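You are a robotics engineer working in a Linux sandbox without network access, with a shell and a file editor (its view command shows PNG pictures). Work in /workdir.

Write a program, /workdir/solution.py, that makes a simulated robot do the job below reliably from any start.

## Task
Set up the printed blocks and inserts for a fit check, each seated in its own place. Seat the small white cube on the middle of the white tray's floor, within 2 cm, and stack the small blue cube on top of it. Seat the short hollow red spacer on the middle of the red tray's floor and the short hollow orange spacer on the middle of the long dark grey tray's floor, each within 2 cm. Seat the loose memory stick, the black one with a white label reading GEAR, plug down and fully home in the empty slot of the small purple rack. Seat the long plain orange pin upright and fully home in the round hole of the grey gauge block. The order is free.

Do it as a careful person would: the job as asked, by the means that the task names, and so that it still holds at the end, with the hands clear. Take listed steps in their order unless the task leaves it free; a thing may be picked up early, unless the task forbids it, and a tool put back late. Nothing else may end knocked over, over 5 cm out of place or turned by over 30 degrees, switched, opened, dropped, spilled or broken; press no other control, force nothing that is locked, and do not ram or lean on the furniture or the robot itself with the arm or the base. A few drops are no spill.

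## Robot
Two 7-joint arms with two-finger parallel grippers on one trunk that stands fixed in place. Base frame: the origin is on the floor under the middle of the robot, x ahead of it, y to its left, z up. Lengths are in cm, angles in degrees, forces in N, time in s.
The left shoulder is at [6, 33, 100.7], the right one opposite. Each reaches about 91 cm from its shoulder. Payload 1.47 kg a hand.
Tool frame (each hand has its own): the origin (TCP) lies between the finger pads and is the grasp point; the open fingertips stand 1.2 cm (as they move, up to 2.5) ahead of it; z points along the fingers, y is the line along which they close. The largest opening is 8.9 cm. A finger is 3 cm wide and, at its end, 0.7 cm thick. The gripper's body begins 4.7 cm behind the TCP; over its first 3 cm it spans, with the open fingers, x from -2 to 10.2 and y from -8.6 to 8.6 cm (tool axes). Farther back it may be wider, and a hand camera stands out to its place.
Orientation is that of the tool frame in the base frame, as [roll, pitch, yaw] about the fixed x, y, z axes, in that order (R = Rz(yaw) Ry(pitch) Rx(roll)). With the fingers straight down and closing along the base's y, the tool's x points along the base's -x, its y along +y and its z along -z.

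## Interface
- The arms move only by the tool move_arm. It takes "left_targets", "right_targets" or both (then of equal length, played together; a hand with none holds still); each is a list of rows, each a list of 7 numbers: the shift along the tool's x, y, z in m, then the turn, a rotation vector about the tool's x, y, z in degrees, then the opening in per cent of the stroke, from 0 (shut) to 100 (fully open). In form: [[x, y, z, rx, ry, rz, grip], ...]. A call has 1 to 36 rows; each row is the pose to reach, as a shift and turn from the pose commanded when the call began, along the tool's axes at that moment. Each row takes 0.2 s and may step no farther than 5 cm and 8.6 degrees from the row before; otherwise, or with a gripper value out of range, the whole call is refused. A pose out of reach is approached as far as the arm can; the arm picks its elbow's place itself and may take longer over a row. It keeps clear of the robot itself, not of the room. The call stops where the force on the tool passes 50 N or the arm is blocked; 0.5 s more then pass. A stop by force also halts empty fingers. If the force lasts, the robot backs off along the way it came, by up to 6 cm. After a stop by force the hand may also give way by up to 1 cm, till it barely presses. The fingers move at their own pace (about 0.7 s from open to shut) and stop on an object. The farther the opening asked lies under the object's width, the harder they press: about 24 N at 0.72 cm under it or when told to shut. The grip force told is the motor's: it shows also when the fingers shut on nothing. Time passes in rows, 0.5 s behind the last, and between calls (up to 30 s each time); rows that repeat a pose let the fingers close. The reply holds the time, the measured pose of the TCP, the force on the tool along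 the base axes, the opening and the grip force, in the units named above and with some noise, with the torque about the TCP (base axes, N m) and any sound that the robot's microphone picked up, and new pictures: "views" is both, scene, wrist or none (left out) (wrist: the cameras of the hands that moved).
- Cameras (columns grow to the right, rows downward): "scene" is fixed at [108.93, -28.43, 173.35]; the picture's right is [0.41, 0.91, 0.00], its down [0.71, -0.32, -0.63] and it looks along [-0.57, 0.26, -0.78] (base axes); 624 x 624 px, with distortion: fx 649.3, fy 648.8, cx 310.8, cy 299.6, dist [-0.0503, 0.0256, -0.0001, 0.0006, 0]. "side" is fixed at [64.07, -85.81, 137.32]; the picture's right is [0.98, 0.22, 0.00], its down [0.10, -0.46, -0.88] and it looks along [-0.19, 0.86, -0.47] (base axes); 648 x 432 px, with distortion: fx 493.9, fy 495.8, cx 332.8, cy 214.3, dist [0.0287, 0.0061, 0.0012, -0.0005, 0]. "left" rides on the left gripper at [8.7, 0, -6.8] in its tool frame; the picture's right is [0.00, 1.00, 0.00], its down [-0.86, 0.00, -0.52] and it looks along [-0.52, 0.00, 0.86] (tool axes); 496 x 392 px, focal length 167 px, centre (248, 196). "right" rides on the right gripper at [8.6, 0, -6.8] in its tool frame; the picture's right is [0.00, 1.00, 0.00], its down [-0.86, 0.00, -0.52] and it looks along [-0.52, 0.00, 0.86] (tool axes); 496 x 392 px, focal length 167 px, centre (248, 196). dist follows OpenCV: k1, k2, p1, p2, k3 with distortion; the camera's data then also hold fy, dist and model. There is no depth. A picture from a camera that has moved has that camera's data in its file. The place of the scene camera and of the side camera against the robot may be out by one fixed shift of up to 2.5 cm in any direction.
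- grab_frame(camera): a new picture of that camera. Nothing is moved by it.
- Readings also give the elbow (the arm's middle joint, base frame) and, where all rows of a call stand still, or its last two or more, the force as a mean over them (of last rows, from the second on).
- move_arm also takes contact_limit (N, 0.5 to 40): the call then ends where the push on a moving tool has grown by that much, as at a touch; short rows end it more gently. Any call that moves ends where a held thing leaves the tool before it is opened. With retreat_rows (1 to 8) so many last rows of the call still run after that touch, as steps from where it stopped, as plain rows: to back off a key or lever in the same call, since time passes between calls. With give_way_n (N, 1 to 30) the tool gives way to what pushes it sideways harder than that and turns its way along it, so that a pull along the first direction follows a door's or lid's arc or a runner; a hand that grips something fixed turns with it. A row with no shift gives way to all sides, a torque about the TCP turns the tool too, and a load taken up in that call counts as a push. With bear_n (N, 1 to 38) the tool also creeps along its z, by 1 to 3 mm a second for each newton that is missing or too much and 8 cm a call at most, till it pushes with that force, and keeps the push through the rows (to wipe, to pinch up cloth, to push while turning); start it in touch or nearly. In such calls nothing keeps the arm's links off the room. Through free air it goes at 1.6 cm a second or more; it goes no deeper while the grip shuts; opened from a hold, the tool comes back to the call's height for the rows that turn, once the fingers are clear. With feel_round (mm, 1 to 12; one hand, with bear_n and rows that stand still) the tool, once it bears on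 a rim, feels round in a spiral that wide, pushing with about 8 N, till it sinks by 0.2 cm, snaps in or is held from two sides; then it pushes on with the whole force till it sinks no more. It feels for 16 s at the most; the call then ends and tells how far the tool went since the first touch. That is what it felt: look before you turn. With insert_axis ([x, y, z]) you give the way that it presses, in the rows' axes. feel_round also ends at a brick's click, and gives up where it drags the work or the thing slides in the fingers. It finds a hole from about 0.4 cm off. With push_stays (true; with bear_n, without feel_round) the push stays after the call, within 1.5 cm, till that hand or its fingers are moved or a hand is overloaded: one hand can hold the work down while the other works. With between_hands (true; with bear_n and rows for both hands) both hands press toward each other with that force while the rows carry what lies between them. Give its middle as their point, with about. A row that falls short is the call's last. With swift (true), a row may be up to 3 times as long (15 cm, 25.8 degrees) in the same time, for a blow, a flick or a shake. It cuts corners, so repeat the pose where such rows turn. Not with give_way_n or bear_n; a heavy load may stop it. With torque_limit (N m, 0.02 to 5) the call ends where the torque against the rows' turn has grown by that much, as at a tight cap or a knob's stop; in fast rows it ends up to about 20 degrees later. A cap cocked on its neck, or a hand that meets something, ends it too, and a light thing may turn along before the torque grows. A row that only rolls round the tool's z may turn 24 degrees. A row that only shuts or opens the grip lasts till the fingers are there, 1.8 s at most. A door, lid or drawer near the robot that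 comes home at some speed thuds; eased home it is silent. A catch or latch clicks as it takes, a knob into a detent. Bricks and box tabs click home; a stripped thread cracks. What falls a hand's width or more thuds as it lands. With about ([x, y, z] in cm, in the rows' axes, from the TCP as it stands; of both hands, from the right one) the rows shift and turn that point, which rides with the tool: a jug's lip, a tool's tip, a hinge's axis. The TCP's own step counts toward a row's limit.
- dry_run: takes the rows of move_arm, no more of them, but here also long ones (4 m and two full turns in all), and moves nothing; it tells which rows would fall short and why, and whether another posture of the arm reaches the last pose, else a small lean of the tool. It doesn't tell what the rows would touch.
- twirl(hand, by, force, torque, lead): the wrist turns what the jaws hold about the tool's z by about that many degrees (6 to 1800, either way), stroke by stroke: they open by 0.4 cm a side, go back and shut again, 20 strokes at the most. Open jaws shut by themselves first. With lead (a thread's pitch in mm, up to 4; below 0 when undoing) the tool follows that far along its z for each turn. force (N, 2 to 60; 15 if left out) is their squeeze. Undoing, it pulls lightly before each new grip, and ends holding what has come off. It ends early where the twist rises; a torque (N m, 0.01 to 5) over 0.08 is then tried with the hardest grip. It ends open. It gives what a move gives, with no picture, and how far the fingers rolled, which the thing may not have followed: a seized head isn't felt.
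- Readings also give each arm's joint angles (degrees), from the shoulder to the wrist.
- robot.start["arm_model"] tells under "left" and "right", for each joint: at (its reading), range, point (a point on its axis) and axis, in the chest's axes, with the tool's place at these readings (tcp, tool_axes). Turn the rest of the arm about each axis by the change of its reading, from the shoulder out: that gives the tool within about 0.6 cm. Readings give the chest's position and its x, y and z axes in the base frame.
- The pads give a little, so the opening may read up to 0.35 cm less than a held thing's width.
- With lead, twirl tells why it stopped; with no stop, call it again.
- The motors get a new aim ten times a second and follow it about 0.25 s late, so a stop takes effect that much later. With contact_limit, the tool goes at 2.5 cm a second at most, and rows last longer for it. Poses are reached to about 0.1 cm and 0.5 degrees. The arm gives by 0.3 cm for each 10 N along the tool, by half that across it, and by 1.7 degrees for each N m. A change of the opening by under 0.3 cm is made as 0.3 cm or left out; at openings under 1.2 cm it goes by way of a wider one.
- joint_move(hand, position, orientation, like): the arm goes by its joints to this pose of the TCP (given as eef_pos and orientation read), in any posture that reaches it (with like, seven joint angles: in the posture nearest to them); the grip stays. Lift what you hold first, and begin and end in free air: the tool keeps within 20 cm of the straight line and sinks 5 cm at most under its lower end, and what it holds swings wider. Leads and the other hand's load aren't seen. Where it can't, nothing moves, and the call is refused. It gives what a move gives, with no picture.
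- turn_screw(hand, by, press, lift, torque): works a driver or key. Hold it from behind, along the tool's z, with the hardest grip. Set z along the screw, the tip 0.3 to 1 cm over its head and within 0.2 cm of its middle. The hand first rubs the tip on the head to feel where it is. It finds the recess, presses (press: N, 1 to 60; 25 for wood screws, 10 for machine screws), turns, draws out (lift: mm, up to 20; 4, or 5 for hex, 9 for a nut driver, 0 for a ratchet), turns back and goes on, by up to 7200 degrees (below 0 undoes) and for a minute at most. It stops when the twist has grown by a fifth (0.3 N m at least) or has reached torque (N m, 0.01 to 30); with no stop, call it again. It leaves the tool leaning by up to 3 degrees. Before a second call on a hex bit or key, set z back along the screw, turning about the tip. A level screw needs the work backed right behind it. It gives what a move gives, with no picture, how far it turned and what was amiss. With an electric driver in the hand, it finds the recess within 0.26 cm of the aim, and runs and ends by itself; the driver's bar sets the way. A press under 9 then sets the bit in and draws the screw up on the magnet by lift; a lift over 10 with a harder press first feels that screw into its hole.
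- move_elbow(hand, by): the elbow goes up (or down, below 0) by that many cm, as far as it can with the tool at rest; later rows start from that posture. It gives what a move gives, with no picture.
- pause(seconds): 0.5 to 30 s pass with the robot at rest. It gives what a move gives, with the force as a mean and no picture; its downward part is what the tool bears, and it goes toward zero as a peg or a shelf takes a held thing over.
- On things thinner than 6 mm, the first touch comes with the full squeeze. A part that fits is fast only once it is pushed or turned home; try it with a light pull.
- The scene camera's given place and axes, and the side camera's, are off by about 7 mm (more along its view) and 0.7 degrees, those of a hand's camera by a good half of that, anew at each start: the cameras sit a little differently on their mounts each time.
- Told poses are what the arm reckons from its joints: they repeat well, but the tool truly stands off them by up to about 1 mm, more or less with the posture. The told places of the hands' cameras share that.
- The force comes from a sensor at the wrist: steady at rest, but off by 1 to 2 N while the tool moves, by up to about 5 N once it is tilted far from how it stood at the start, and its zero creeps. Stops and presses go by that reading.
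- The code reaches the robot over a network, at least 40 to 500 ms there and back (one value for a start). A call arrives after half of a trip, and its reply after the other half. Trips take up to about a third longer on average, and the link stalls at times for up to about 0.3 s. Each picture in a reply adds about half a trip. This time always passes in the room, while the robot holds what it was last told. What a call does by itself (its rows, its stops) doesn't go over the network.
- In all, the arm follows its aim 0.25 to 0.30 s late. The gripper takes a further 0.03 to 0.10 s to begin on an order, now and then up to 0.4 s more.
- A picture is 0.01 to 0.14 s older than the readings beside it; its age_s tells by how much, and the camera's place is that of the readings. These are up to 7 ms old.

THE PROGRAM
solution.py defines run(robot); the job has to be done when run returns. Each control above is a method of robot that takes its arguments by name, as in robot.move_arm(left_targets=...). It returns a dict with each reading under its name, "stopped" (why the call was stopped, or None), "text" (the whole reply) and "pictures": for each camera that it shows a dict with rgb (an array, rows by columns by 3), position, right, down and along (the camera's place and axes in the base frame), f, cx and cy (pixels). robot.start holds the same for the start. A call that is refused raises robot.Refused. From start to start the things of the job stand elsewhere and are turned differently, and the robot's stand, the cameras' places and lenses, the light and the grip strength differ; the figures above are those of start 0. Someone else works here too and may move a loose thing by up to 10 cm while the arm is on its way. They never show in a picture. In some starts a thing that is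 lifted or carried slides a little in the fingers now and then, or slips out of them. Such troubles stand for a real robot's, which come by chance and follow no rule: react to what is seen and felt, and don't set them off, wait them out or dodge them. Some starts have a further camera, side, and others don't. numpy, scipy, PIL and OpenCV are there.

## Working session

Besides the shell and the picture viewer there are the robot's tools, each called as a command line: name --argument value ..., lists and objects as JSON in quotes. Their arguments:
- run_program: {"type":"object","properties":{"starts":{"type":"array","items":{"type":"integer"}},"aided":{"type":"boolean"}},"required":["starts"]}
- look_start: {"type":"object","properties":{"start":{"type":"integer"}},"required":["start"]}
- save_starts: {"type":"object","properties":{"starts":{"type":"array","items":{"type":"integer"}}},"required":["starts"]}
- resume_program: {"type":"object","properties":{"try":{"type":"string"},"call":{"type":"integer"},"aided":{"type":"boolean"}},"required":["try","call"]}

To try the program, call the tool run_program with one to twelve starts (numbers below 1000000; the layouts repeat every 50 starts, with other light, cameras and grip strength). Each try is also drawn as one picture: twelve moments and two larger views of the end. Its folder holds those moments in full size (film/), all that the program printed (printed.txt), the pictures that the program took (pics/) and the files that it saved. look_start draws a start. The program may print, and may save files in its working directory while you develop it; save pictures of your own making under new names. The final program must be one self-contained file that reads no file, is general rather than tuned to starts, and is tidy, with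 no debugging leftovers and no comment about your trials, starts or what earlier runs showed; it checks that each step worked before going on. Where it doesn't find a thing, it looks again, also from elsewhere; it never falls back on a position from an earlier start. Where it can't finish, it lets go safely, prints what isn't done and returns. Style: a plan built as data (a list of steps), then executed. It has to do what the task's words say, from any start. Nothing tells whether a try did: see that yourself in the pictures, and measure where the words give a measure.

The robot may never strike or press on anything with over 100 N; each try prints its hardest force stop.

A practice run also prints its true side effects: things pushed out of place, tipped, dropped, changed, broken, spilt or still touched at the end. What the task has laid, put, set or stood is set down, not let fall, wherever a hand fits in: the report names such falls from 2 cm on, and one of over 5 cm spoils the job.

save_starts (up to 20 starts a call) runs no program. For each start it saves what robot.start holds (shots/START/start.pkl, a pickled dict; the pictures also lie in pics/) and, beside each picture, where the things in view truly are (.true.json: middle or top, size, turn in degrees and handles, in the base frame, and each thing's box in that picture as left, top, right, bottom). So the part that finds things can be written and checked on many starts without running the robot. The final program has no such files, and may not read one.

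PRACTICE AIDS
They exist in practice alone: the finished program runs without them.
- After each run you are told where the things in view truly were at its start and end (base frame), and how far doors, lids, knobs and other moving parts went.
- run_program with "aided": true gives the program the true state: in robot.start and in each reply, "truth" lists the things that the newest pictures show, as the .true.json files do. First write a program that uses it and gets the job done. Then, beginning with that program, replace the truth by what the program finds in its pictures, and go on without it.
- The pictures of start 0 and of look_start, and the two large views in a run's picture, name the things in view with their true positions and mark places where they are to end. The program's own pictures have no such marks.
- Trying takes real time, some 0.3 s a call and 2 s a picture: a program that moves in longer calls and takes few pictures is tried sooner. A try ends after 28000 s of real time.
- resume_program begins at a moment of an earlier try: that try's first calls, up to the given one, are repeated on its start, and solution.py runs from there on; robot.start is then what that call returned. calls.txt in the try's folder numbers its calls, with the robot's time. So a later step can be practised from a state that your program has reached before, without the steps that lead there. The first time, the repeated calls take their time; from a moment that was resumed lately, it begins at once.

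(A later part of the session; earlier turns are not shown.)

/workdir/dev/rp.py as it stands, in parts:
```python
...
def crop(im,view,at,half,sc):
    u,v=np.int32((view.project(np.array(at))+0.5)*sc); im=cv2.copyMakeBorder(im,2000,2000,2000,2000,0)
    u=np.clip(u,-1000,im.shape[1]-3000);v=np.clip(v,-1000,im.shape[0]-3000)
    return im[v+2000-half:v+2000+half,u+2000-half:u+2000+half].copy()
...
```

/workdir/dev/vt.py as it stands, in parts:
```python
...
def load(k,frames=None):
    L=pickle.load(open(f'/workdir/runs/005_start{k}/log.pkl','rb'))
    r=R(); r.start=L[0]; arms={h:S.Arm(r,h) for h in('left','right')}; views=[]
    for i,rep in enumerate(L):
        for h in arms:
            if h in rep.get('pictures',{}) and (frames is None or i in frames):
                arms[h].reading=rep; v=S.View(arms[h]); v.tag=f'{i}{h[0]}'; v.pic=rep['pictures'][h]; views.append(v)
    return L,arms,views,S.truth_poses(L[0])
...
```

View /tmp/end_inserts.png

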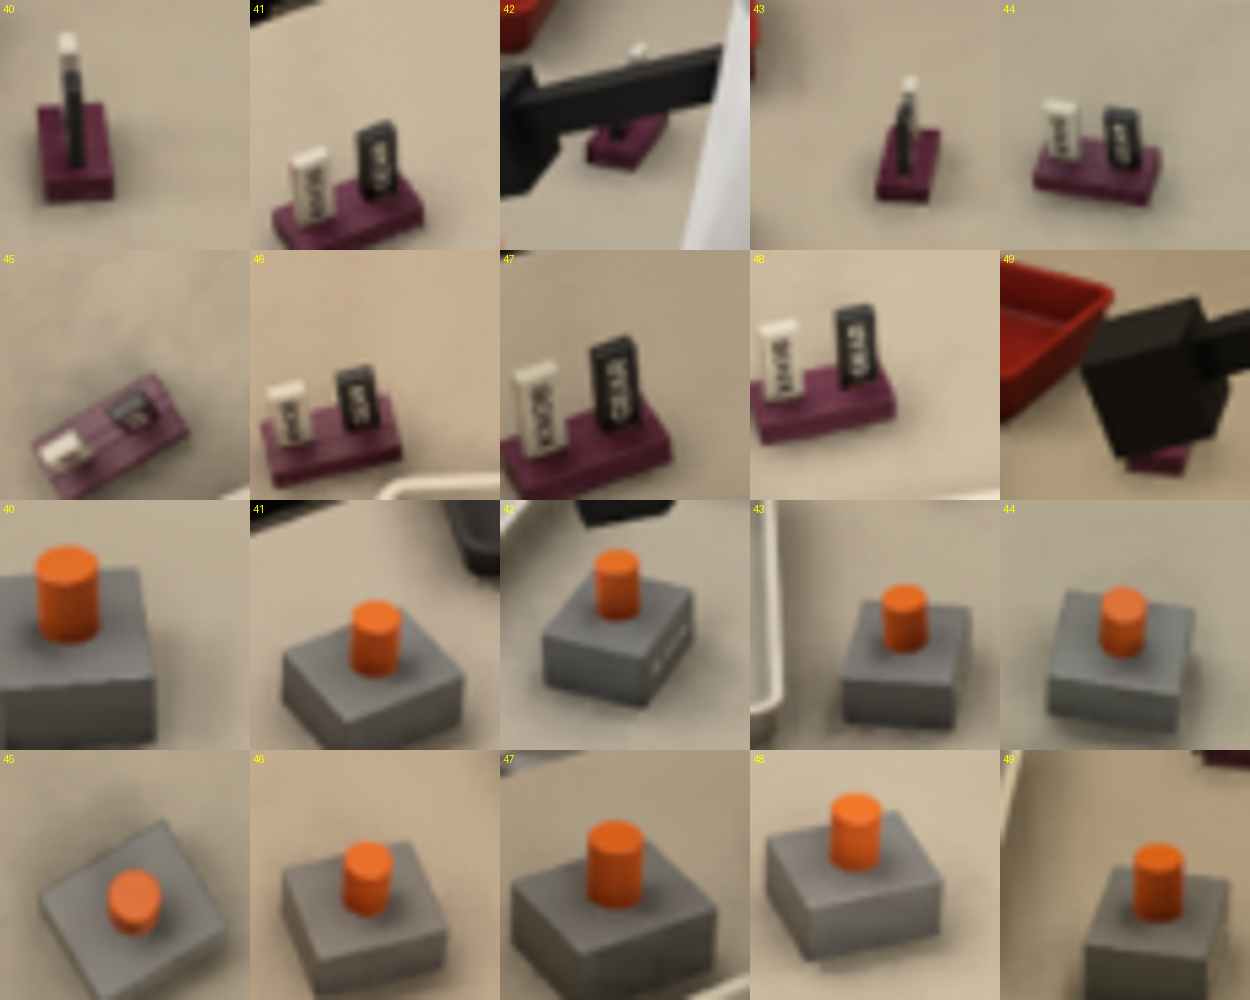

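View /tmp/end_blocks.png

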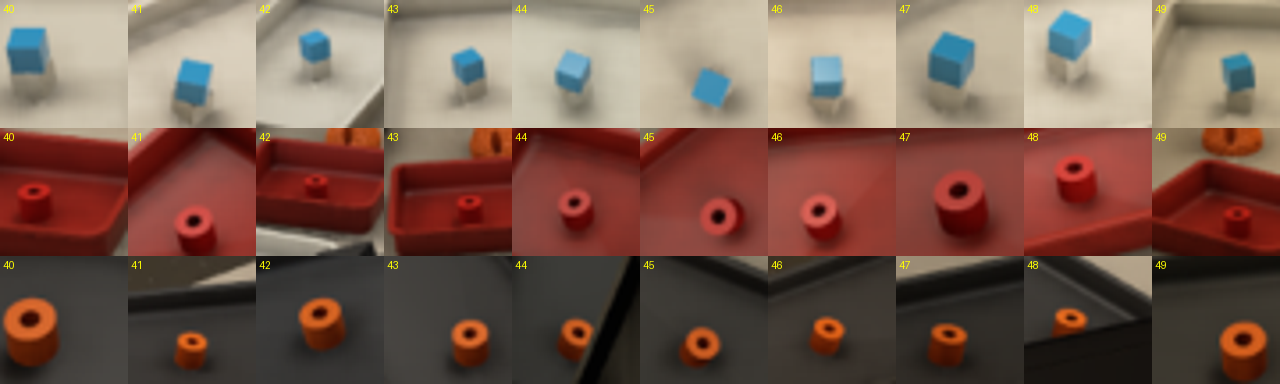

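```bash
cd /workdir && cat > /tmp/handcrops.py <<'EOF'
import glob, json, numpy as np
from PIL import Image, ImageDraw
sheet=Image.new('RGB',(5*250,2*250))
for row,(s,p) in enumerate({42:(55,-13.3,93),49:(45,-13.3,93)}.items()):
    out=[]
    for j in sorted(glob.glob(f'runs/040_start{s}/pics/*.json'))[-16:]:
        c=json.load(open(j)); v=np.array(p)-np.array(c['position'])
        x,y,w=v@np.array(c['right']),v@np.array(c['down']),v@np.array(c['along'])
        if w<=0: continue
        u,vv=c['cx']+c['f']*x/w,c['cy']+c['f']*y/w
        if 15<u<480 and 15<vv<270: out.append((np.linalg.norm(v),j,u,vv,c['f']*6/w))
    for k,(d,j,u,v,r) in enumerate(sorted(out)[:5]):
        t=Image.open(j.replace('.json','.png')).convert('RGB').crop((int(u-r),int(v-r),int(u+r),int(v+r))).resize((250,250),Image.BICUBIC)
        ImageDraw.Draw(t).text((3,3),f'{s} {j.split("/")[-1]}',fill='yellow'); sheet.paste(t,(k*250,row*250))
sheet.save('/tmp/hand_sticks.png')
EOF
python /tmp/handcrops.py; echo 41; awk 'NR>=122 && NR<=134' runs/040_start41/calls.txt | cut -c1-220; echo 47; awk 'NR>=116 && NR<=142' runs/040_start47/calls.txt | cut -c1-200; sed -n '/^def run/,$p' solution.py; grep -n "def attempt" -A45 solution.py | head -70
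```

```text
41
122 234.5 s move_arm
123 241.8 s move_arm
124 242.5 s move_arm
125 243.7 s move_arm
126 244.7 s move_arm
127 244.8 s dry_run
128 245.8 s move_arm
129 247.0 s move_arm
130 247.1 s dry_run
131 255.0 s move_arm
132 256.4 s move_arm
133 257.4 s move_arm
134 258.4 s move_arm
47
116 220.7 s move_arm
117 220.8 s dry_run
118 221.8 s move_arm
119 223.1 s move_arm
120 223.4 s dry_run
121 226.4 s move_arm
122 227.2 s move_arm
123 227.6 s dry_run
124 229.1 s move_arm
125 233.4 s move_arm
126 234.3 s move_arm
127 236.3 s move_arm
128 237.7 s move_arm
129 238.5 s move_arm
130 238.9 s dry_run
131 241.5 s move_arm
132 242.3 s move_arm
133 242.8 s dry_run
134 244.5 s move_arm
135 245.3 s move_arm
136 250.6 s move_arm
137 250.7 s dry_run
138 250.8 s dry_run
139 256.1 s move_arm
140 256.9 s move_arm
141 257.3 s dry_run
142 258.6 s move_arm
def run(robot):
    """Works through the plan. For what is then left undone, the bench is surveyed anew."""
    job = Job(robot)
    for _ in range(3):
        with reported("survey"):
            job.survey()
        for step in PLAN:
            with reported(step.thing):
                if all(job.done(earlier) for earlier in PLAN if earlier.thing == step.base):
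                    job.attempt(step)
            with reported("letting go"):
                job.recover()
        for step in reversed(PLAN):
            with reported("review"):
                job.review(step.thing, step.base)
        with reported("standing clear"):
            job.stand_clear()
        undone = [step.thing for step in PLAN if not job.done(step)]
        if not undone:
            break
        job.scene.keep_only([name for step in PLAN if job.done(step) for name in (step.thing, step.base)])
    print(f"Not done: {', '.join(undone)}." if undone else "Everything is seated.")
1759:    def attempt(self, step):
1760-        for _ in range(5):
1761-            if self.done(step):
1762-                return
1763-            try:
1764-                self.perform(step)
1765-            except Mishap as mishap:
1766-                print(f"{step.thing}: {mishap}")
1767-                self.recover()
1768-                if isinstance(mishap, DeadEnd):
1769-                    return
1770-                self.review(step.thing, step.base)
1771-
1772-
1773-@dataclass(frozen=True)
1774-class Step:
1775-    thing: str
1776-    base: str                       # what it is to stand on or in
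1777-    spot: tuple                     # where on that, in the base's own axes
1778-    seat: Callable
1779-    within: float                   # how far off the spot it may be found to count as done
1780-    depth: float = 0.0              # how far it goes down a hole there
1781-    turns: tuple = ANY_HEADING      # the headings that it may have against its base
1782-
1783-
1784-def tray_middle(name):
1785-    return 0, 0, KINDS[name].parts[0].floor
1786-
1787-
1788-PLAN = [
1789-    Step("white cube", "white tray", tray_middle("white tray"), Job.set_down, within=1.2),
1790-    Step("blue cube", "white cube", (0, 0, 1), Job.set_down, within=0.6),
1791-    Step("red spacer", "red tray", tray_middle("red tray"), Job.set_down, within=1.2),
1792-    Step("orange spacer", "dark tray", tray_middle("dark tray"), Job.set_down, within=1.2),
1793-    Step("stick", "rack", (*SLOT, 0.7), Job.tap_in, within=0.8, depth=1.0, turns=(0, 180)),
1794-    Step("pin", "gauge", (0, 0, 1.75), Job.feel_in, within=0.6, depth=3.0),
1795-]
1796-
1797-
1798-def run(robot):
1799-    """Works through the plan. For what is then left undone, the bench is surveyed anew."""
1800-    job = Job(robot)
1801-    for _ in range(3):
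1802-        with reported("survey"):
1803-            job.survey()
1804-        for step in PLAN:
```

View /tmp/hand_sticks.png

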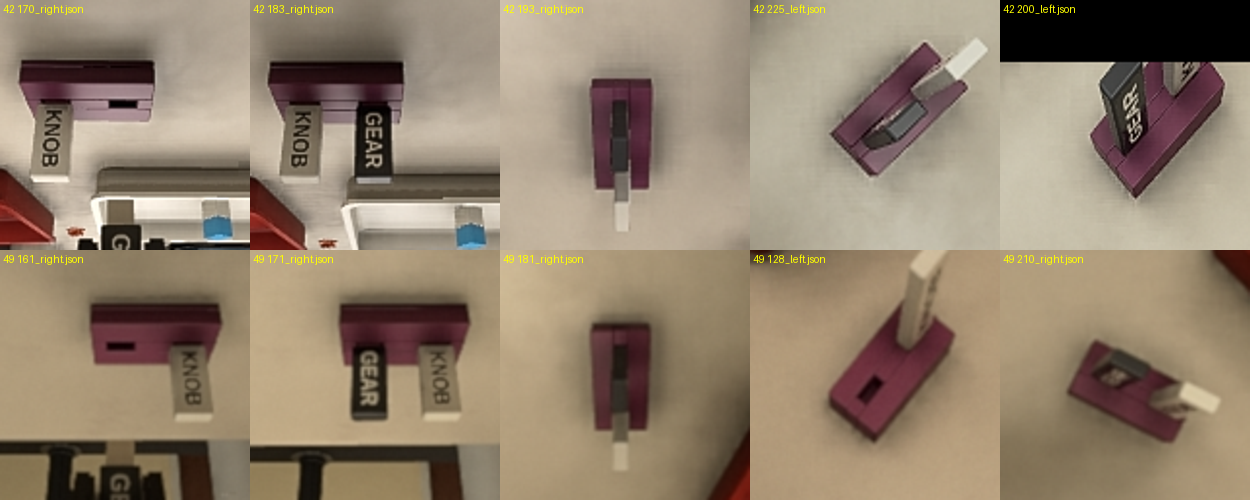

